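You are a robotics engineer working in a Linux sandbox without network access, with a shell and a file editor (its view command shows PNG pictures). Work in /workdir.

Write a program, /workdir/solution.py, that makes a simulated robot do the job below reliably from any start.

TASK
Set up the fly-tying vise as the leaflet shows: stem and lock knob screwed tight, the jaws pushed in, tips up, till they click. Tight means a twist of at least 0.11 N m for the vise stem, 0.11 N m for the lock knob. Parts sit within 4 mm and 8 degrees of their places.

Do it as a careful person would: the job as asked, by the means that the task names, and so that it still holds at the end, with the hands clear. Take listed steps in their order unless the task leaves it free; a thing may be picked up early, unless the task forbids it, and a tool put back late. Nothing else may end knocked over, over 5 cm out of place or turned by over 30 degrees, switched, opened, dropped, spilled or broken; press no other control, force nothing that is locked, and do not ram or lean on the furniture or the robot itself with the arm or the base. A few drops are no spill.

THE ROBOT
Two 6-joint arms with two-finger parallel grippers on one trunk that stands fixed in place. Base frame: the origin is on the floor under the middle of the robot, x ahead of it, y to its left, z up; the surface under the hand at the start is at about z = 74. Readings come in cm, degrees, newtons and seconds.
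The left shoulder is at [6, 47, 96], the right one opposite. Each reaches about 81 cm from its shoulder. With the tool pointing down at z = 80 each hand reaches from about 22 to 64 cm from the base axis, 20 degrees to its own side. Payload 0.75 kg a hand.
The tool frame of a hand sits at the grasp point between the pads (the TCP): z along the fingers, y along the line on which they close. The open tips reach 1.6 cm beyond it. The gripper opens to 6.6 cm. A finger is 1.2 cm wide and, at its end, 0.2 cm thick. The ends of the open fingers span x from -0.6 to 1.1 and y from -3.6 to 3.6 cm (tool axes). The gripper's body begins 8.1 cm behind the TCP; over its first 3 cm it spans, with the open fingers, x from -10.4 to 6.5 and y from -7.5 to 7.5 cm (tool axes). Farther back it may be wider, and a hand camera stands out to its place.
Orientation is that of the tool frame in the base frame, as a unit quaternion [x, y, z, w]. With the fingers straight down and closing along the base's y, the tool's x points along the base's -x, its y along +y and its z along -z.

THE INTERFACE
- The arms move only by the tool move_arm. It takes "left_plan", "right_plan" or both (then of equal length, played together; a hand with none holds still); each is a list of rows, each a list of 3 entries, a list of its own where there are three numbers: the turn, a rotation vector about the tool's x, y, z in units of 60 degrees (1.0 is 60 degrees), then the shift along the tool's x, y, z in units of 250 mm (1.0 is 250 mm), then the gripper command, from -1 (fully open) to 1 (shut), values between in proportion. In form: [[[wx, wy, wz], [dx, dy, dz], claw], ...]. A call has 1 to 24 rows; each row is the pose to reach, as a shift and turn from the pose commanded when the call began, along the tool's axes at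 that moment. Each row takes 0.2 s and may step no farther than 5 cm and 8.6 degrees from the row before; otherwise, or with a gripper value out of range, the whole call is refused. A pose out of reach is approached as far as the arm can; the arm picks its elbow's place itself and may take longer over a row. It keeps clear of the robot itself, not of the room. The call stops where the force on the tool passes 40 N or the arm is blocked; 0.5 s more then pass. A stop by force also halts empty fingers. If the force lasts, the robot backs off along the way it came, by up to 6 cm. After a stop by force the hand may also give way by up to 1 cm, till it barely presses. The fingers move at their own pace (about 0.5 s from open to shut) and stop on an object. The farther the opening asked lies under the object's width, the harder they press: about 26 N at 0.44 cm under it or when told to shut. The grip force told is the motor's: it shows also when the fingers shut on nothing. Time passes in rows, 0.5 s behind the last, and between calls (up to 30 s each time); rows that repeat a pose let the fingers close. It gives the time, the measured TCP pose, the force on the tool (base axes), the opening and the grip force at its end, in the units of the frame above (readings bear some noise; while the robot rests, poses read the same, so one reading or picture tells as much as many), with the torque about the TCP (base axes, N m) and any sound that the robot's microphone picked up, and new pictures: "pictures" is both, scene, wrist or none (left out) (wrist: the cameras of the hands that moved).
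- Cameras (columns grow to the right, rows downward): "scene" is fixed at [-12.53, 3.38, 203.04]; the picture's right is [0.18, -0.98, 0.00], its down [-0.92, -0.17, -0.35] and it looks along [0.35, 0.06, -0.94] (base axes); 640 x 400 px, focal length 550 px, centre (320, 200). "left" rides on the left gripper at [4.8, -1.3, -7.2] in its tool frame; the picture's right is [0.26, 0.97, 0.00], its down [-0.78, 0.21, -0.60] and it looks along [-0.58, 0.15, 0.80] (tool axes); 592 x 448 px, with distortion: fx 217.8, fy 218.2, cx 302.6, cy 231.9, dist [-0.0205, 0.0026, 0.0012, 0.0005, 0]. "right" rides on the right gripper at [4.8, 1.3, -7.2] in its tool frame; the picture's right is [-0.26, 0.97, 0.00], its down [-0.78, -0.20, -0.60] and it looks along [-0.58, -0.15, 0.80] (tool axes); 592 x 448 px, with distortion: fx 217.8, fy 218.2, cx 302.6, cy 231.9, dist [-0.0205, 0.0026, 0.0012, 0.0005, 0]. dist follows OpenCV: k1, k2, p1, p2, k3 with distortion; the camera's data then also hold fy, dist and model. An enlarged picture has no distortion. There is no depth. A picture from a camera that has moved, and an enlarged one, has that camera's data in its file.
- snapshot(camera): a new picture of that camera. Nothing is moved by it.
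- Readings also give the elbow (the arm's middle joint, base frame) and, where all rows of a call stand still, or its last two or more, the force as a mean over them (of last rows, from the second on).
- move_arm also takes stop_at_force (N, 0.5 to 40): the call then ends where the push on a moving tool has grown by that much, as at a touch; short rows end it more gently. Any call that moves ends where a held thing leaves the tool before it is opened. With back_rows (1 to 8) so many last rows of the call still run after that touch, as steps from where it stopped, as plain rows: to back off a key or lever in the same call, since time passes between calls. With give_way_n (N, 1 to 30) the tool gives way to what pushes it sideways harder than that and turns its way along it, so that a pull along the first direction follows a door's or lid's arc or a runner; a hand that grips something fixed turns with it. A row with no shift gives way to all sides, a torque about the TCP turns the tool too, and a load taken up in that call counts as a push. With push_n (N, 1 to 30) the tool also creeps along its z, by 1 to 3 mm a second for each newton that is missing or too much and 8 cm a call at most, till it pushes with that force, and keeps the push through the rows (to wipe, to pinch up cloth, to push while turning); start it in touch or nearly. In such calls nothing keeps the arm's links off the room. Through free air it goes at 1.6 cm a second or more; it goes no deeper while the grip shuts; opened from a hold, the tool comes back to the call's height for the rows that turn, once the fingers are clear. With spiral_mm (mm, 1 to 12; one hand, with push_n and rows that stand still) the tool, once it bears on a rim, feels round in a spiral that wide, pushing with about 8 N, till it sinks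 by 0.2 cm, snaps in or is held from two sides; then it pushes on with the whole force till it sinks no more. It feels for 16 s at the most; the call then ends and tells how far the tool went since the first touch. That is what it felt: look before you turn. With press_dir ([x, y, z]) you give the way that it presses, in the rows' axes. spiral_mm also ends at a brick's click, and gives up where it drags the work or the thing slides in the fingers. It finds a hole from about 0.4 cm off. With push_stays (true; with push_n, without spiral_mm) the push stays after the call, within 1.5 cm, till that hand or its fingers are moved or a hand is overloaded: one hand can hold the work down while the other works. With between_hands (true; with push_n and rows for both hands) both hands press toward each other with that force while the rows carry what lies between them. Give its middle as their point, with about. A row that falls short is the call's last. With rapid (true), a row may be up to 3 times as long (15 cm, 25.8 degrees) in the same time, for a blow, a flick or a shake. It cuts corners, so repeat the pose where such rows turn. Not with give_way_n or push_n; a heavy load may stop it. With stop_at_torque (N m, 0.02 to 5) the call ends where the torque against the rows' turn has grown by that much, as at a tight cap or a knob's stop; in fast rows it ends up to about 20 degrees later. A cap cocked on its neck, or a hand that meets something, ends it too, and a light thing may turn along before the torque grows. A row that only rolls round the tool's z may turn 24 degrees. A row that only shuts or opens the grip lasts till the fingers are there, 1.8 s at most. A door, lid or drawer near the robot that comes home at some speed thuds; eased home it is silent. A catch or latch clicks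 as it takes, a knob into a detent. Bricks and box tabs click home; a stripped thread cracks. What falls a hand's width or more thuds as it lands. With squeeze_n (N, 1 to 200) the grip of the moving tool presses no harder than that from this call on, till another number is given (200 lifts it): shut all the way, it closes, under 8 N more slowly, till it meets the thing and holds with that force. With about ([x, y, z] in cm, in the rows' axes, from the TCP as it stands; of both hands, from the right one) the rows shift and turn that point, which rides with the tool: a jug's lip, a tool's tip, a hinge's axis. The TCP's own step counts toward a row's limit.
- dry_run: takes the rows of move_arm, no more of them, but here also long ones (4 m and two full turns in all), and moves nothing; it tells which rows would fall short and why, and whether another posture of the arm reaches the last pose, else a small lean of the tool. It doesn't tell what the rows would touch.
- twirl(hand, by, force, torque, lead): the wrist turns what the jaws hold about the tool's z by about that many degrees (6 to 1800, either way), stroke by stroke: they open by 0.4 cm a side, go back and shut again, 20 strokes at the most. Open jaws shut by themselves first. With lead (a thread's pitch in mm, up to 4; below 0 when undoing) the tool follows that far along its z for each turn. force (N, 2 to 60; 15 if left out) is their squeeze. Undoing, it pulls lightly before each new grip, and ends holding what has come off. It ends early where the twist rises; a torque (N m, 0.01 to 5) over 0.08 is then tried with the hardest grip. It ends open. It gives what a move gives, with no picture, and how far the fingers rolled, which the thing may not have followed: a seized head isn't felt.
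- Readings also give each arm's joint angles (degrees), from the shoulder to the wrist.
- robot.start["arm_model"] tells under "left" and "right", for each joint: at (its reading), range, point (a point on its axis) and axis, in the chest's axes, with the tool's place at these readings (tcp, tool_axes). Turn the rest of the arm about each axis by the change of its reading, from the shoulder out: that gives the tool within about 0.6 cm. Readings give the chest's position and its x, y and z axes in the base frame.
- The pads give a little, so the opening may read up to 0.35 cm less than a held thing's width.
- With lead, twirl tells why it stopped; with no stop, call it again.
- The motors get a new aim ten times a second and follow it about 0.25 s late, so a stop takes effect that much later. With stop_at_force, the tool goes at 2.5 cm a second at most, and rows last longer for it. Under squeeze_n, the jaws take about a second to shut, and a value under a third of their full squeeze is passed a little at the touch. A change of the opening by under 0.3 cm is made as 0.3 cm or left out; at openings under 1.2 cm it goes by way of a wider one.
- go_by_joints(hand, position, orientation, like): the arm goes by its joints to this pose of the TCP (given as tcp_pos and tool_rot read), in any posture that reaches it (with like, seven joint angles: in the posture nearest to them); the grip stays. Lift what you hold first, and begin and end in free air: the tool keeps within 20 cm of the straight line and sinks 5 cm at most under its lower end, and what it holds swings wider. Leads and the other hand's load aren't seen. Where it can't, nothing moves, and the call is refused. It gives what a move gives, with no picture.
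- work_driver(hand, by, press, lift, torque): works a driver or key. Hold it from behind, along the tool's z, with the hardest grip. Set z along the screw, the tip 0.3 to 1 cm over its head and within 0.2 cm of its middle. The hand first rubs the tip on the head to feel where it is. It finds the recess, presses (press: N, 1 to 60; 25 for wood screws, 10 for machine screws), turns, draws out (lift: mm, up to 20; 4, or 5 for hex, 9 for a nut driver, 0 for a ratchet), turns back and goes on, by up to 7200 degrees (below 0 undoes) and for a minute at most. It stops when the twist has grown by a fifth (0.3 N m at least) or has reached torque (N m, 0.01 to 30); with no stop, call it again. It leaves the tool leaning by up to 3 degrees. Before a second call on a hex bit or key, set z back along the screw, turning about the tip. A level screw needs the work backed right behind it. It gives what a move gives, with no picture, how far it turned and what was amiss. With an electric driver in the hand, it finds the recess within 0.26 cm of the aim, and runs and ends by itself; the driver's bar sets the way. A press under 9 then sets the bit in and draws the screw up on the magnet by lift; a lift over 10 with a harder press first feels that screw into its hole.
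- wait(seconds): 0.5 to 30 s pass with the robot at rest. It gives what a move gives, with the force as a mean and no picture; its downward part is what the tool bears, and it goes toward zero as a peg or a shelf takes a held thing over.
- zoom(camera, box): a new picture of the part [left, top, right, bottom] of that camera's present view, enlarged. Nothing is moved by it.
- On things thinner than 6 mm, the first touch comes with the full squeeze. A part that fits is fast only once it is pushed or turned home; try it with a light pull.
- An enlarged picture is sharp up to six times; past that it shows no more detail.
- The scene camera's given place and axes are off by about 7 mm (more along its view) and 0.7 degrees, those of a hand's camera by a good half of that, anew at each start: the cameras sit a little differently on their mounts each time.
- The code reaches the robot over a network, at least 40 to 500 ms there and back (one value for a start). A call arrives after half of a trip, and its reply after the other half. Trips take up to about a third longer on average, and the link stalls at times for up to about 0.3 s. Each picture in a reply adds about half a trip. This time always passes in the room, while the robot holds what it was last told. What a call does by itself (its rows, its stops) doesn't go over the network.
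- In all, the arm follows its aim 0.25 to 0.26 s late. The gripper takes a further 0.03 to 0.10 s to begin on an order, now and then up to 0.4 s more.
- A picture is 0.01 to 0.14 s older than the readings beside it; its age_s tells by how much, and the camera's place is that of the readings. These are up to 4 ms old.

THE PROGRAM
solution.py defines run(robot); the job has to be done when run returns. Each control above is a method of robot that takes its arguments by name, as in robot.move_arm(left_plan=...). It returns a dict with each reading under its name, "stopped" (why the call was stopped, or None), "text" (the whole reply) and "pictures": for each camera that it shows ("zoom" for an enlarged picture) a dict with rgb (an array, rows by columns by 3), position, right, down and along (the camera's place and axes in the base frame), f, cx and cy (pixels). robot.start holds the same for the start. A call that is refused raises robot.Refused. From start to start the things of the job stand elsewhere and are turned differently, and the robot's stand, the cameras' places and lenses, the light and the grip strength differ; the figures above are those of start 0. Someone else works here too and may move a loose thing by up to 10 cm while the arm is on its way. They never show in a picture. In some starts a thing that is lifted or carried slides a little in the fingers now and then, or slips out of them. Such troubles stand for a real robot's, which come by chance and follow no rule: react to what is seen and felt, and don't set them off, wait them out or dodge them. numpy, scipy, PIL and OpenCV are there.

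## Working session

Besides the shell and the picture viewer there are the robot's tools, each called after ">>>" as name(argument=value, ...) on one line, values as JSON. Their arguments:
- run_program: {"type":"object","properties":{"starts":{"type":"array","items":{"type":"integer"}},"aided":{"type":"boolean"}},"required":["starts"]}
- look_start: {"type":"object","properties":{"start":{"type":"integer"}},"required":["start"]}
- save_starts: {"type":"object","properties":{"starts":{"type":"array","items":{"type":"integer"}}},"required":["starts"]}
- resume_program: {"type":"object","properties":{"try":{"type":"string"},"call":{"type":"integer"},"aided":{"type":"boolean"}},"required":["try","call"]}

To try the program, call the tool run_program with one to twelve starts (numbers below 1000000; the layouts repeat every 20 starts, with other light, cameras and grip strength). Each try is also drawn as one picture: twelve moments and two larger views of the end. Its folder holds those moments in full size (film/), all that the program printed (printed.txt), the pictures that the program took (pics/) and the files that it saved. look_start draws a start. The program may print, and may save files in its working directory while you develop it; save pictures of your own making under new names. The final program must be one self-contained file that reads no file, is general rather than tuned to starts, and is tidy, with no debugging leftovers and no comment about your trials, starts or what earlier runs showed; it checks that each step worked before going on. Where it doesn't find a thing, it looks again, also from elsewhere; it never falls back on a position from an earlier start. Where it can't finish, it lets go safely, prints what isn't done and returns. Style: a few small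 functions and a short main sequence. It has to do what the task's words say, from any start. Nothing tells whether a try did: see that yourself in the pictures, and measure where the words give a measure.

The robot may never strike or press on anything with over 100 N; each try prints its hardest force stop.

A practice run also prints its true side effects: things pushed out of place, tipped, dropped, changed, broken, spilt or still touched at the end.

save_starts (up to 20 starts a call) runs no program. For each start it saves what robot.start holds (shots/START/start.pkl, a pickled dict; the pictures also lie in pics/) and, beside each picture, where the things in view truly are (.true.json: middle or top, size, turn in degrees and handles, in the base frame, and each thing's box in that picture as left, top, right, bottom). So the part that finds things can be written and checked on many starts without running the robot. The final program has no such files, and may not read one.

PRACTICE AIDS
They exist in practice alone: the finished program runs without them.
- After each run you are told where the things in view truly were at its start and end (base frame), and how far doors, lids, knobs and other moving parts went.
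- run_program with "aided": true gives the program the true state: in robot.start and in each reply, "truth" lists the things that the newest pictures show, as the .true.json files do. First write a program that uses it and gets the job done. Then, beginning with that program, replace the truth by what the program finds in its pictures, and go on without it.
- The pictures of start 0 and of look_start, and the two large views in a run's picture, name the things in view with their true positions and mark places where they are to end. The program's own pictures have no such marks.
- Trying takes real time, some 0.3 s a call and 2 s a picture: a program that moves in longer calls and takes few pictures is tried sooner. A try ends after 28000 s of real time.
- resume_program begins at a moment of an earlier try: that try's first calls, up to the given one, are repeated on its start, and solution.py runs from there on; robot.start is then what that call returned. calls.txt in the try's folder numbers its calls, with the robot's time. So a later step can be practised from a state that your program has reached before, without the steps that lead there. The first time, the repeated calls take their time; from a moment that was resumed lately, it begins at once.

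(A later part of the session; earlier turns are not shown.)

View /workdir/s1.jpg

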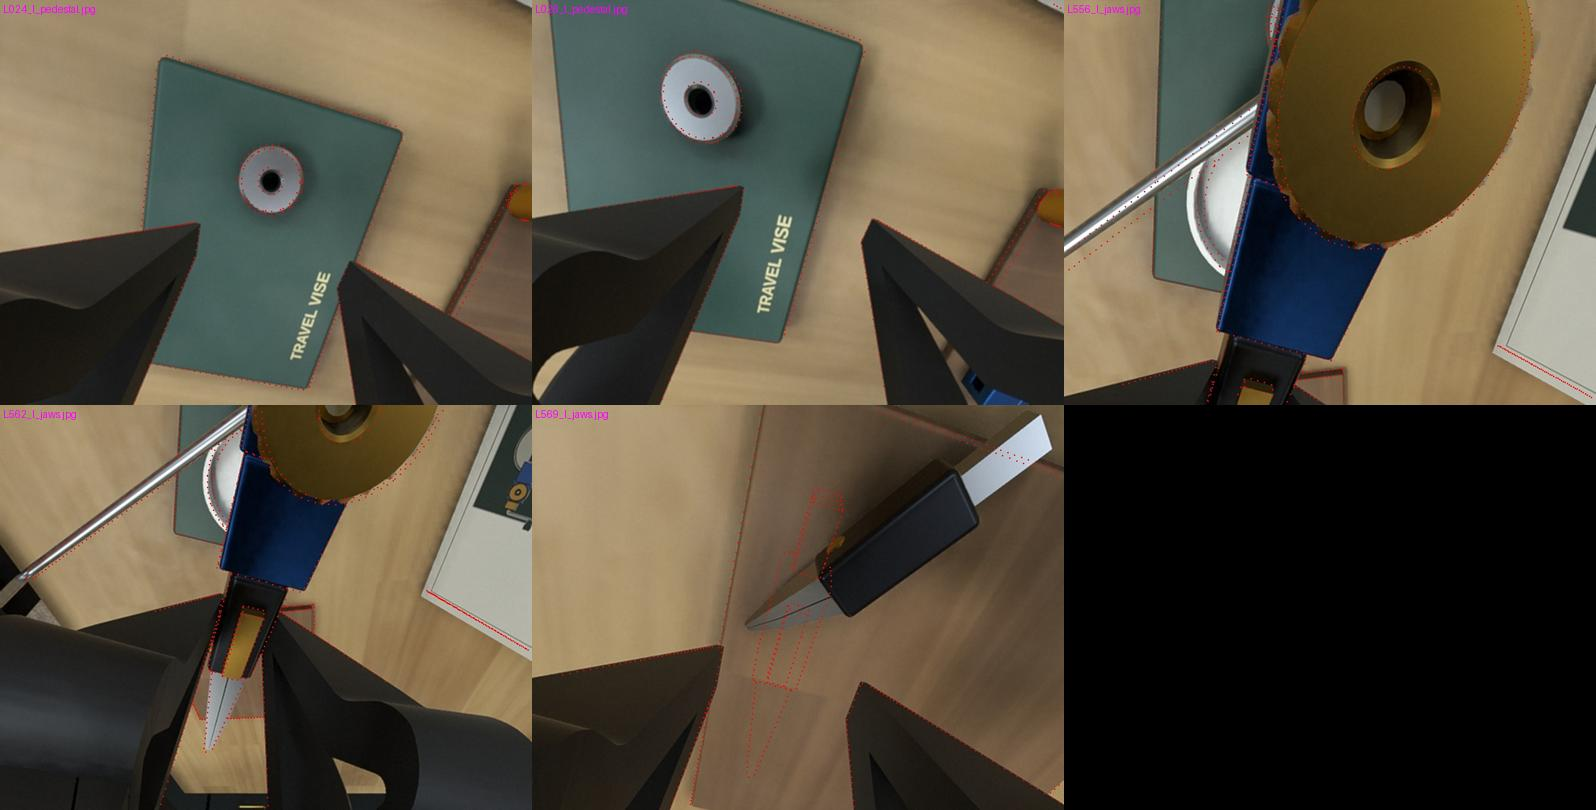

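```bash
cd /workdir; wc src/*; cat src/job.py
```

```text
   286   1691  15042 src/arm.py
    59    182   3057 src/base0.py
    91    609   5245 src/est.py
   204   1499  12136 src/find.py
   160    756   6188 src/geo.py
    24     76    544 src/head.py
   707   3947  32003 src/job.py
    76    514   3654 src/kin.py
    22     76   1274 src/kin0.py
    84    645   4808 src/pic.py
   157   1292   9313 src/plan.py
    71    555   4858 src/shapes.py
   211   1233  10754 src/world.py
  2152  13075 108876 total
# ---------------------------------------------------------------- looking about

OUTLOOKS = {"left": [(38, 15), (53, 15), (55, 38), (39, 42)], "right": [(38, -18), (52, -15), (51, 4), (37, 0)]}


def nearer(arms, spot):
    return min(arms, key=lambda arm: norm(spot - shoulder(arm.side)))


def survey(arms, wanted, outlooks=None):
    """Photographs the table from above, from new places each time, until the wanted things are found."""
    world = arms[0].world
    rounds = [{side: np.add(spots, by) for side, spots in OUTLOOKS.items()} for by in ((0, 0), (-5, 6), (-4, -13))]
    for spots in [outlooks] * bool(outlooks) + rounds:
        pictures = []
        for arm in arms:
            for spot in spots.get(arm.side, ()):
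                arm.other.travel(PARKED)
                if arm.face(np.r_[spot, TABLE_HEIGHT], 36):
                    pictures.append(arm.wide_picture())
                    world.keep(pictures[-1], f"view {len(pictures)}")
        if world.knows("pedestal"):
            arms[0].travel(PARKED)
            watch(arms[1], apply(world.pose("pedestal"), 12 * Z), 32)
            pictures.append(arms[1].wide_picture())
        take_stock(world, pictures, wanted[-1] if world.knows("pedestal") else None)
        if all(map(world.knows, wanted)):
            return
    raise Trouble("not found: " + ", ".join(name for name in wanted if not world.knows(name)))


def watch(arm, spot, distance=24, tilts=(70, 60, 80, 50, 40, 20)):
    """Has the free hand look at a spot from the side, across the other camera's line of sight."""
    world = arm.world
    sight = unit(spot - world.pose(arm.other.side + " camera")[:3, 3])
    ring, azimuths = spot + circle(1.6, 0, sides=6), heading(spot - shoulder(arm.side)) + np.arange(-60, 61, 15)
    others = world.obstacles([arm.side, "stem", "table"]).values()

    def dislike(eye):
        blockers = [(frame(-eye[:3]) @ pose, solids) for pose, solids in others]
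        covered = hidden(np.vstack([spot, ring]) - eye[:3], blockers)
        return 1.5 * (unit(spot - eye[:3]) @ sight) ** 2 + 1.5 * covered[0] + covered[1:].mean()

    return arm.face(spot, distance, tilts, azimuths, dislike)


def read_square(arm):
    """Looks closely at the stem's square to learn how it is turned."""
    world = arm.world
    top = apply(world.pose("stem"), 15.8 * Z)
    arm.other.park()
    watch(arm, top, 19, (50, 40, 60, 30, 15))
    arm.look("stem", at=top, margin=3)
    trials = [(0.45, world)]
    for yaw in range(-45, 45, 15):
        trial = world.fork()
        trial.value["stem"] = world.value["stem"] @ turn(Z, yaw)
        trial.loosen("stem", doubt(0.02, 0, 0.02, 6), own_axes=True)
        trials.append((trial.fit(arm.latest, "stem") or 1, trial))
    log('square', [(round(float(m), 2), round(wrap(heading(t.pose('stem')[:3, 0]), 90))) for m, t in trials], truth('stem'))  #dev
    world.__dict__ = min(trials, key=lambda trial: trial[0])[1].__dict__


def place_of(world, name, short=0.0):
    """Where a part is to be set, or that far short of it, turned about its axis no more than it has to be."""
    goal, pose = seat(world, name) @ frame(-PLACES[name][1] * short), world.pose(name)
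    yaw = heading((inv(goal) @ aligning(pose[:3, 2], goal[:3, 2]) @ pose)[:3, 0])
    return goal @ turn(Z, yaw - wrap(yaw, PERIODS.get(name, 360)))


def miss(world, name):
    """How far a part is off its place, along and about the axes of that place, in cm and degrees."""
    return offset(np.eye(4), inv(place_of(world, name)) @ world.pose(name)) * np.repeat([1, 180 / np.pi], 3)


def sunk(world, name):
    """How deep a part is in its seat, or minus one if it is beside it."""
    (_, way, run), off = PLACES[name], miss(world, name)[:3]
    return off @ way + run if norm(np.cross(off, way)) < 0.3 + 0.03 * run else -1


# ---------------------------------------------------------------- taking and laying down

def unbury(world, name):
    """Raises a part that is thought to reach into the table."""
    depth = world.pose("table")[2, 3] - apply(world.pose(name), CORNERS[name])[:, 2].min()
    world.value[name] = shift(z=max(depth - 0.05, 0)) @ world.value[name]


def approach(arm, name, grasp):
    """Brings the open hand round a part, looking on the way."""
    world = arm.world
    arm.other.park()
    arm.open_for(handle_at(name, grasp).width)
    arm.travel(world.pose(name) @ grasp @ shift(z=-7))
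    for back in 3, 0:
        seen, loose = arm.look(name), world.parent[name] == "table"
        if back and loose and name in PLACES and lies_otherwise(world, arm.latest, name):
            log('SURPRISE', name, err(np.eye(4), world.pose(name)), truth(name))  #dev
            raise Surprise
        if not seen and (loose or not arm.look("pedestal")):
            raise Trouble("the " + name + " is not where it was")
        unbury(world, name)
        if room_among(world.obstacles([arm.side, name]), arm.side, [world.pose(name) @ grasp], hand_cloud(3), 0) < -0.6:
            raise Trouble("there is no room for the hand at the " + name)
        arm.slide(world.pose(name) @ grasp @ shift(z=-back))
    arm.settle(world.pose(name) @ grasp, 0.25)


def grip(arm, name, grasp):
    """Brings the hand round a part and shuts it."""
    approach(arm, name, grasp)
    arm.set_gap(0)
    arm.rest()
    log('grip', name, arm.gap, (inv(arm.pose) @ arm.world.pose(name))[:3, 3])  #dev
    if not arm.holds():
        raise Trouble("the grip on the " + name + " missed")


def centre_in_hand(arm, name, handle):
    """Takes it that a part which has just been gripped lies squarely between the fingers."""
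    pose = inv(arm.pose) @ arm.world.pose(name)
    held = pose @ handle.pose
    across = held[:3, :3] @ (held[1, :3] * (Y if handle.flat else X + Y))
    pose = frame(held[:3, 3] * (X + Z)) @ aligning(across, Y) @ frame(-held[:3, 3]) @ pose
    spread = np.r_[0.15, 0.07, 0.15, np.radians([1.2, 3, 1.2])]
    arm.world.put(name, arm.pose @ pose, spread, arm.side, (arm.pose @ held)[:3, 3])


def take(arms, name, goals):
    """Grips a part with the hand that can best bring it to one of the goals. Gives that arm, or None."""
    world = arms[0].world
    unbury(world, name)
    ends = [world.pose(name) @ flip for flip in [np.eye(4), shift(z=6.5) @ UPSIDE_DOWN][:1 + (name == "sleeve")]]
    plans = [(*choose(arm, name, pose, *goals), arm, pose) for arm in arms for pose in ends]
    cost, grasp, _, arm, pose = min(plans, key=lambda plan: plan[0])
    if grasp is None:
        return None
    log('plan', name, arm.side, '%.2f' % cost, grasp[:3, 3], 'tilt %.0f' % (angle(-grasp[:3, 2], Z) * np.sign(-grasp[2, 0])))  #dev
    if pose is not ends[0]:
        world.put(name, pose, doubt(0.4, 3), world.parent[name])
    grip(arm, name, grasp)
    centre_in_hand(arm, name, handle_at(name, grasp))
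    return arm


def find_in_hand(arm, name):
    """Looks how a part lies in the hand. Unless it is clearly where it was, both cameras seek where it has slid to."""
    world, held = arm.world, arm.world.value[name]
    if not arm.holds():
        raise Trouble("the " + name + " has slipped out")
    if not arm.look(name) or distance(held, world.value[name]) > 0.7 or (world.fork().fit(arm.latest, name) or 1) > 0.33:
        middle = apply(world.pose(name), CORNERS[name].mean(0))
        watch(arm.other, middle, 28)
        arm.other.look(at=middle, margin=5 + SIZES[name] / 2)
        discover(world, [arm.wide_picture(), arm.other.latest], name, [trials_in_hand], 0.05)


def fetch(arms, name):
    """Takes up a part for the vise; if no hand can bring it there at once, it is first laid down more handily."""
    world = arms[0].world
    if name == "stem":
        read_square(nearer(arms, world.pose(name)[:3, 3]))
    arm = direct = take(arms, name, goals_for(world, name))
    if not direct:
        places = spare_places(arms, name)
        arm = take(arms, name, places)
    if not arm:
        raise Trouble("there is no way to take the " + name)
    arm.slide(shift(z=3) @ arm.pose)
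    arm.look(name)
    if not direct:
        lay_aside(arm, name, places)


def hand_for(arm, name, goal):
    """The tool pose that brings a held part to a goal."""
    return goal @ inv(arm.world.value[name])


def let_go(arm, name, parent, spread):
    world = arm.world
    world.attach(name, parent)
    arm.open_for(arm.width)
    arm.rest()
    world.loosen(name, spread)
    arm.slide(arm.pose @ shift(z=-6))


def lay_aside(arm, name, places):
    """Lays a held part down in one of some spare places."""
    for lift in 0, 0.5, 1.2, 2.5:
        goal = choose(arm, name, None, shift(z=lift) @ places[0], *places[1:])[2]
        if goal is not None:
            break
    else:
        raise Trouble("there is no place to lay the " + name + " down")
    log('aside', name, err(np.eye(4), goal))  #dev
    arm.other.travel(PARKED)
    arm.travel(hand_for(arm, name, shift(z=3) @ goal))
    arm.look(name)
    arm.slide(hand_for(arm, name, shift(z=-0.3) @ goal), 4)
    let_go(arm, name, "table", doubt(0.2, 4, 0.2 + lift / 2, 4))
    if not arm.look(name):
        raise Trouble("the " + name + " has rolled away")


def draw_near(arm):
    """Slides the pedestal towards the arm if the hand could not stand upright over the top of the stem."""
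    world, start = arm.world, arm.world.pose("pedestal")
    out = (start[:3, 3] - shoulder(arm.side)) * [1, 1, 0]
    if norm(out) < FARTHEST:
        return
    pull = unit(out) * (FARTHEST - 0.7) - out
    grasp = choose(arm, "pedestal", start, *between(start, frame(pull) @ start))[1]
    if grasp is None:
        raise Trouble("the pedestal is out of reach")
    grip(arm, "pedestal", grasp)
    begin = aim = arm.pose
    for _ in range(3):
        left = (pull - offset(begin, arm.pose)[:3]) * [1, 1, 0]
        if norm(left) > 0.4:
            arm.slide(frame(left) @ aim, 4, aim)
            aim = frame(left) @ aim
    arm.slide(arm.pose, 4, aim)
    moved = offset(begin, arm.pose)[:3] * [1, 1, 0]
    arm.open_for(arm.width)
    arm.rest()
    world.put("pedestal", frame(moved) @ world.pose("pedestal"), doubt(0.3, 0, 0, 8))
    arm.slide(arm.pose @ shift(z=-7))
    if not arm.look("pedestal"):
        raise Trouble("the pedestal is not where it was drawn")
    log('pulled', pull, moved, true_rel())  #dev


# ---------------------------------------------------------------- setting parts on the vise

def inspect(arm, name):
    """Both cameras look closely at where a held part meets the vise. Gives which of the two were seen."""
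    world = arm.world
    for looker in arm, arm.other:
        world.loosen(looker.side, doubt(0.08, 0.1))
    world.loosen(name, doubt(0.04, 0.3))
    world.loosen("pedestal", doubt(0.08, 0, 0, 0.5))
    return set.union(*[looker.look(name, MATES[name], at=world.pose(name)[:3, 3], margin=4) for looker in (arm, arm.other)])


def mate(arm, name):
    """Pecks with a held part at the mouth of its seat until it has gone in."""
    world, (trim, cast), (_, way, run) = arm.world, np.zeros((2, 3)), PLACES[name]
    level = int(way[2] == 0)
    enough = 0.25 if level else min(0.6 * run, 0.45)

    def goal(depth, lift=0.0):
        aside = frame(place_of(world, name)[:3, :3] @ (trim + cast) + lift * Z)
        return hand_for(arm, name, aside @ place_of(world, name, run - depth))

    def push(depths, lifts, shakes, newtons):
        forces = np.outer(newtons * (0.5 if level else 1), place_of(world, name)[:3, :3] @ way)
        arm.creep(list(map(goal, depths, lifts)), shakes, forces)
        inspect(arm, name)
        log('peck', name, miss(world, name), 'sunk %.2f' % sunk(world, name), 'trim', trim, LAST[arm.side + '_contact_force'], true_rel(name))  #dev
        return sunk(world, name)

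    for pecks in range(8):
        arm.slide(goal(-0.9), 5)
        if name not in inspect(arm, name):
            raise Trouble("the " + name + " is not seen in the hand")
        log('backed', name, miss(world, name), arm.force)  #dev
        if pecks and sunk(world, name) > (-0.1 if name in THREADS else enough):
            # It no longer comes away, so it has caught in its seat.
            return arm.ease()
        arm.settle(goal(-0.9), 0.6)
        depth = push(np.minimum(np.arange(14) * 0.15 - 1, 0.25), np.zeros(14),
                     np.r_[np.linspace(2.6, 0.7, 6), 0, [1.2] * 6, 0], np.clip(np.arange(14) * 1.5 - 12, 0, 4))
        if -0.5 < depth < enough:
            lifts = level * np.array([1, 2, 3, 2, 1, 0, -1, -2, -1, 0, 0]) * 0.12 * -np.sign(miss(world, name)[2])
            depth = push([0.3] * 11, lifts, [2] * 10 + [0], np.linspace(4, 7, 11))
        if depth > enough:
            return
        # If it was seen to be right over the mouth and still stayed out, the sight is doubted and the aim cast about.
        off = miss(world, name)[:3] * (way == 0) - cast
        trim -= 0.35 * np.clip(off, -0.6, 0.6)
        cast = 0.3 * np.roll([np.cos(2.4 * pecks), np.sin(2.4 * pecks), 0], level) * (pecks > 1 and norm(off) < 0.25)
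        world.loosen(name, 0.5 * STRAYS["hand"] * cast.any())
    raise Trouble("the " + name + " does not go in")


def wiggle(arm, name, goal):
    """Frees a part that has caught on a shoulder of the stem, by turning it to and fro under a light push."""
    arm.creep([arm.pose] * 2, np.zeros(2))
    inspect(arm, name)
    here = shift(z=(arm.world.pose(name) - goal)[2, 3]) @ goal
    yaws = np.r_[0, 0, 3, 6, 2, -2, -6, -3, 2, 5, 0, -4, 0, 0]
    arm.creep([hand_for(arm, name, here @ turn(Z, yaw)) for yaw in yaws], np.r_[np.full(13, 2.2), 0],
              np.outer(np.minimum(np.arange(14), 6), -Z))
    log('wiggle', name, miss(arm.world, name), arm.force, true_rel(name))  #dev


def guide(arm, name, goal):
    """Takes a held part down the stem to a goal, slowly past the shoulders, with a slight shake."""
    world, catches = arm.world, 0
    while catches < 4:
        start, stride = world.pose(name), 0.9 if sunk(world, name) < 3.6 else 7
        drop = (start - goal)[2, 3]
        end = shift(z=max(drop - stride, 0)) @ goal
        shares = np.r_[np.linspace(0, 1, min(int(distance(start, end) / 0.4) + 3, 22)), 1, 1]
        arm.creep([hand_for(arm, name, nudge(start, s * offset(start, end))) for s in shares],
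                  np.r_[np.full(len(shares) - 1, 1.2), 0])
        log('guide', name, miss(world, name), arm.force)  #dev
        if drop < stride:
            return
        if (start - world.pose(name))[2, 3] < 0.3 * stride:
            catches += 1
            wiggle(arm, name, goal)
    raise Trouble("the " + name + " catches on the stem")
< truncated lines 332-387 >
... def press(newtons, jolt=1.1):
        push = arm.bearable(newtons * inward, 6.3 + 0.075 * newtons)
        against = holder.bearable(-push * (1.1 if norm(push) > newtons - 1 else jolt), 6.5)
        holder.creep([poses[holder]] * 3, np.zeros(3), against - np.clip(2 * newtons, 6, 11) * Z)
        arm.creep([poses[arm]] * 5, [1.5] * 4 + [0], push)
        log('press', newtons, push, arm.force, '|', against, holder.force, '|', err(poses[arm], arm.pose), err(poses[holder], holder.pose), true_rel('jaws'))  #dev

    for newtons, jolt in zip([4, 8, 11, *range(13, 28)], itertools.cycle([0.7, 1.3])):
        press(newtons, jolt)
        if "jaws" in world.fastened:
            break
    # The fingers open while they still push a little, so as not to draw the jaws out again.
    for newtons in range(newtons - 3, 0, -3):
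        if arm.force @ inward < -4:
            press(newtons)
    arm.open_for(arm.width)
    holder.creep([poses[holder]] * 4, np.zeros(4), -6 * Z)
    let_go(holder, "sleeve", "pedestal", doubt(0.02, 0.5, 0.1, 4))
    let_go(arm, "jaws", "pedestal", doubt(0.2, 2))
    world.loosen("pedestal", doubt(0.3, 0, 0, 3))
    # Pushing at the jaws can undo the stem. Turning the knob once more will bring both threads up tight.
    world.fastened.discard("knob")
    if "jaws" not in world.fastened:
        raise Trouble("the jaws do not click")


def carry(arm, name):
    """Brings a held part before its seat, and anew if it has slid. Gives how far short of its place the hand gets."""
    world, (_, way, run) = arm.world, PLACES[name]
    for _ in range(4):
        held, goal = world.value[name], choose(arm, name, None, *goals_for(world, name))[2]
        if goal is None:
            break
        short = round(-way @ (inv(seat(world, name)) @ goal)[:3, 3], 1)
        arm.other.park()
        arm.travel(hand_for(arm, name, goal @ frame(way * (short - run - 2.5))))
        find_in_hand(arm, name)
        if name == "stem":
            read_square(arm.other)
        if distance(held, world.value[name]) < 1.5:
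            return short
    raise Trouble("the " + name + " lies badly in the hand")


def set_in(arm, name):
    """Carries a held part to the vise and sets it on."""
    world, short, names = arm.world, carry(arm, name), dict.fromkeys([name, MATES[name], "pedestal"])
    watch(arm.other, place_of(world, name, PLACES[name][2] + 0.4)[:3, 3])
    if not {name, MATES[name]} <= arm.other.look(*names) | arm.look(*names):
        raise Trouble(f"the {name} and the {MATES[name]} are not both seen")
    mate(arm, name)
    checkpoint([arm, arm.other][::-HANDED[arm.side]], name + '_in')  #dev
    if name in THREADS:
        world.turned[name] = 0
        arm.rest()
        arm.slide(arm.pose)
        let_go(arm, name, "pedestal", doubt(0.05, 1, 0.1, 4))
    elif name == "jaws":
        click(arm)
    else:
        lay(arm, name, short)


# ---------------------------------------------------------------- screwing

# For each threaded part: the heights of the hand and of the tight part over the table, its width, lead and travel,
# and the number of small steps by which it is turned on once it resists.
THREADS = {"stem": (19.0, 1.8, 0.8, 0.125, 0.5, 5), "knob": (20.85, 18.55, 2.38, 0.1, 0.6, 12)}
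FARTHEST = 55.2


def straddle(arm, name):
    """Brings the open hand down over a threaded part that sits in its place. Gives the pose to turn it in."""
    world, (height, _, width, *_), guide_part = arm.world, THREADS[name], "head" if name == "knob" else name

    def spot(below=0):
        return apply(world.pose(guide_part), (height - below - world.value[guide_part][2, 3]) * Z)

    def grasp():
        options = spun(frame(spot()) @ pointing(heading(world.pose(guide_part)[:3, 0]), 0), range(0, 360, 90))
        return options[np.abs(arm.joints_for(options)[:, 5]).argmin()]

    arm.travel(PARKED)
    if name == "stem" and world.turned[name]:
        read_square(arm.other)
    watch(arm.other, spot(1))
    if name not in arm.other.look(*dict.fromkeys([name, guide_part]), at=spot(1), margin=3):
        raise Trouble("the " + name + " has not stayed in its seat")
    arm.other.park()
    arm.open_for(width)
    arm.travel(grasp() @ shift(z=-3.5))
    for back in 2, 0:
        arm.look(guide_part, "pedestal", at=spot(2), margin=5)
        arm.settle(grasp() @ shift(z=-back))
    log('straddle', err(grasp(), arm.pose), miss(world, name), true_rel(name))  #dev
    return grasp()


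def square_yaw(arm):
    """How far the square that the hand is tightening has yet to turn to face along the pedestal."""
    return wrap(heading((inv(arm.world.pose("pedestal")) @ arm.pose)[:3, 1]) + 3, 90)


def regrip(arm, grasp, squeeze):
    """Lets go of a threaded part, turns the hand back by whole quarters, and grips again."""
    arm.open_for(arm.width)
    arm.relax()
    arm.roll(-((HANDED[arm.side] * arm.aim[5] + 125) // 90 * 90))
    arm.settle(grasp @ turn(Z, heading((inv(grasp) @ arm.pose)[:3, 0])), 0.25)
    arm.relax()
    arm.set_gap(0, squeeze)


def turn_on(arm, name, grasp, degrees):
    """Turns a gripped part as far as asked or as the wrist allows, and gives the twist felt.

    The grasp is kept over the part by where the shut fingers have drawn the hand before and after the turn."""
    def recentre():
        grasp[:3, 3] = apply(arm.pose, np.clip((inv(arm.pose) @ grasp)[:3, 3], [-0.25, 0, -9], [0.25, 0, 9]))

    if not -0.35 < arm.gap - arm.width < 0.25:
        raise Trouble("the grip on the " + name + " has slipped")
    recentre()
    degrees = min(degrees, 165 - HANDED[arm.side] * arm.aim[5])
    arm.world.turned[name] += degrees
    twist = arm.roll(degrees)
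    recentre()
    log('turn %.0f twist %.2f lag %.1f gap %.2f z %.2f' % (arm.world.turned[name], twist, (arm.aim - arm.joints)[5], arm.gap, arm.pose[2, 3]), grasp[:3, 3], (inv(arm.pose) @ grasp)[:1, 3], truth(name), truth('pedestal'))  #dev
    return twist


def run_down(arm, name, grasp):
    """Spins a part down its thread in a light grip, which slips if the part comes tight early."""
    world, (*_, lead, travel, _) = arm.world, THREADS[name]
    if name == "stem" and not world.turned[name]:
        arm.set_gap(0)
        if arm.roll(-6) > -0.11:
            # The thread has yet to catch, so the square can still be set to end up facing along the pedestal.
            arm.roll(-((18 - square_yaw(arm)) % 90))
        turn_on(arm, name, grasp, 45)
    with contextlib.suppress(Trouble):
        while (free := 360 * travel / lead - 70 - world.turned[name]) > 10:
            regrip(arm, grasp, 9)
            turn_on(arm, name, grasp, free)


def tighten(arm, name, grasp):
    """Turns a part home, in the end with a firm grip and in short steps, until the twist is well over what is asked."""
    arm.relax()
    idle, twists = np.median([arm.roll(degrees) for degrees in (-30, 10, 10, 10)][1:]), np.zeros(1)
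    log('idle %.2f' % idle)  #dev
    run_down(arm, name, grasp)
    for steps in range(170):
        if not steps or HANDED[arm.side] * arm.aim[5] > 150:
            regrip(arm, grasp, 200)
        stride = 2.5 if steps < 3 else 14 if twists[-1] < 0.07 else 4
        twists = np.r_[twists, turn_on(arm, name, grasp, stride) - idle]
        behind = square_yaw(arm) if name == "stem" else heading(arm.world.value["stem"][:3, 0])
        wanted = 0.17 + 0.012 * np.clip(behind - 6, 0, 4)
        if twists[-2:].mean() > wanted or twists[-1] > wanted + 0.05 or twists[-THREADS[name][-1]:].min() > 0.1:
            arm.open_for(arm.width)
            return arm.rest()
    raise Trouble("the " + name + " does not come tight")


def screw(arm, name):
    """Screws a part tight. If it came tight early, it has to be seen to be down."""
    world, (height, home, _, lead, travel, *_) = arm.world, THREADS[name]
    tighten(arm, name, straddle(arm, name))
    early = world.turned[name] < 330 * travel / lead
    pose = world.pose("pedestal") @ shift(z=home) @ turn(Z, square_yaw(arm))
    log('hand yaw %.1f' % square_yaw(arm))  #dev
    world.put(name, pose, doubt(0.02, 0.1, 0.3 if early else 0.03, 4), "pedestal")
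    if name == "knob":
        world.value["stem"] = turn(Z, -DRAG) @ world.value["stem"]
        for part in ["head"] + ["jaws"] * ("jaws" in world.fastened):
            world.put(part, seat(world, part), doubt(0.03, 0.3, 0.05, 4), "pedestal")
    world.loosen("pedestal", doubt(0.3, 0, 0, 3))
    arm.slide(shift(z=3) @ arm.pose)
    arm.look("pedestal", "stem")
    arm.travel(PARKED)
    top = apply(world.pose("pedestal"), (height - 1) * Z)
    watch(arm.other, top)
    arm.other.look("pedestal", "stem")
    seen = arm.other.look(name, at=top, margin=3)
    log('tight', name, early, seen, rel(world, name), true_rel(*dict.fromkeys([name, 'stem', 'jaws', 'dish', 'cradle'])))  #dev
    if not early or seen and world.value[name][2, 3] < home + 0.3:
        world.fastened.add(name)


# ---------------------------------------------------------------- the job

def free_hands(arms, name, keep=False):
    """Backs both hands away. A held part is let go of safely, unless it is off the vise and may be kept."""
    world = arms[0].world
    for arm in arms:
        arm.ease()
    for arm in sorted(arms, key=lambda arm: world.parent.get(name) == arm.side):
        if world.parent.get(name) != arm.side or not arm.holds():
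            if arm.clearance(arm.joints[None]) < 2.5:
                arm.set_gap(max(arm.gap + 0.8, arm.width + SPREAD))
                arm.slide(arm.pose @ shift(z=-5))
        elif sunk(world, name) > 0.3:
            let_go(arm, name, "pedestal", STRAYS["pedestal"])
        else:
            arm.slide(frame(world.pose("pedestal")[:3, :3] @ PLACES[name][1] * -2) @ arm.pose)
            find_in_hand(arm, name)
            if keep:
                return True
            lay_aside(arm, name, spare_places(arms, name))
    return False


def examine(arms, *names):
    """Looks from above and aslant, if need be from several places, how parts sit on the vise. Tells whether all do."""
    world = arms[0].world
    for (above, aslant), spot in (arms, [3, -3, 12]), (arms[::-1], [2, 0, 12]), (arms, [-2, 3, 12]):
        middle = apply(world.pose("pedestal"), spot)
        aslant.park()
        above.face(middle, 31)
        watch(aslant, middle, 31, (42, 50, 34, 60))
        world.loosen("pedestal", doubt(0.2, 0, 0, 2))
        seen = ["pedestal" in arm.look("pedestal", "stem", at=middle, margin=13) for arm in arms]
        if any(seen) and all([discover(world, [arm.latest for arm in arms], name, [trials_on_vise]) for name in names]):
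            return True
    return False


def recover(arms, name, keep):
    """After some trouble, frees the hands and finds out anew where the part and the things round it are."""
    world, outlooks = arms[0].world, None
    if free_hands(arms, name, keep):
        return
    if world.knows(name) and world.knows(HOSTS[name]) and world.parent[name] != "table" and norm(miss(world, name)[:2]) < 4:
        world.attach(name, "pedestal")
        if name in world.fastened or examine(arms, name):
            return
    if world.knows(name):
        spot = world.pose(name)[:3, 3]
        outlooks = {nearer(arms, spot).side: [spot[:2] + [0, 5], spot[:2] - [0, 5]]}
    world.parent.pop(name, None)
    survey(arms, ["pedestal", name], outlooks)


def advance(arms, name):
    """Takes the next step for a part, by where it is now. Tells whether it is done."""
    world, where = arms[0].world, arms[0].world.parent[name]
    if where == "pedestal" and (name in world.fastened or name not in (*THREADS, "jaws") and not amiss(world, name)):
        return True
    if where == "table":
        if name == "stem":
            draw_near(arms[0])
        with contextlib.suppress(Surprise):
            fetch(arms, name)
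    elif where in HANDED:
        set_in(arms[where == "right"], name)
    elif name in THREADS:
        screw(arms[0], name)
    else:
        arm = take(arms, name, between(world.pose(name), place_of(world, name)))
        if not arm:
            raise Trouble("the " + name + " cannot be reached to set it right")
        if name == "jaws":
            click(arm)
        else:
            lay(arm, name)
    return False


def install(arms, name):
    """Works on a part until it is done, and goes on after troubles."""
    world, troubles = arms[0].world, []
    world.placed.discard(name)
    for _ in range(30):
        try:
            if troubles[-1:] == [True] or not all(map(world.knows, ("pedestal", name))):
                recover(arms, name, keep=sum(troubles) % 2)
            troubles.append(False)
            checkpoint(arms, '%s_%d' % (name, len(troubles)))  #dev
            if advance(arms, name):
                if name == "head":
                    world.put(name, seat(world, name) @ turn(Z, miss(world, name)[5]), doubt(0.03, 0.3, 0.05, 2), "pedestal")
                return world.placed.add(name)
        except Trouble as trouble:
            log('TROUBLE', trouble); print('TROUBLE', trouble)  #dev
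            troubles.append(True)
            if sum(troubles) > 8:
                raise
    raise Trouble("the " + name + " keeps ending up amiss")


def review(arms):
    """Looks whether the parts that turn freely on the stem still point the right way, and sets them right."""
    world, given_up = arms[0].world, []
    for _ in range(5):
        try:
            seen = examine(arms, *SWIVELS)
        except Trouble as trouble:
            log('TROUBLE', trouble); print('TROUBLE', trouble)  #dev
            free_hands(arms, "cradle")
            continue
        log('review', seen, [miss(arms[0].world, name) for name in SWIVELS], true_rel(*SWIVELS))  #dev
        wrong = [name for name in SWIVELS if world.knows(name) and amiss(world, name)] + list({"jaws"} - world.fastened)
        if seen and not wrong:
            return
        if seen and set(wrong) <= set(given_up):
            break
        for name in sorted(set(wrong) - set(given_up)):
            try:
                install(arms, name)
            except Trouble:
                given_up.append(name)
                free_hands(arms, name)
    raise Trouble("the dish and the cradle are not seen to point the right way")


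def run(robot):
    world = World()
    arms = [Arm(robot, world, side) for side in HANDED]
    arms[0].other, arms[1].other = arms[::-1]
    with contextlib.suppress(Trouble):
        survey(arms, list(RESTS))
    to_do = [*PLACES, "knob"]
    try:
        while to_do:
            install(arms, to_do[0])
            to_do.pop(0)
        review(arms)
    except Trouble as trouble:
        print(f"Stopped: {trouble}. Not done: {', '.join(dict.fromkeys(to_do)) or 'setting the dish and the cradle straight'}.")
        with contextlib.suppress(Trouble):
            free_hands(arms, (to_do or ["cradle"])[0])
    for arm in arms:
        with contextlib.suppress(Trouble):
            arm.park()
    log('END', true_rel(*PLACES))  #dev
```

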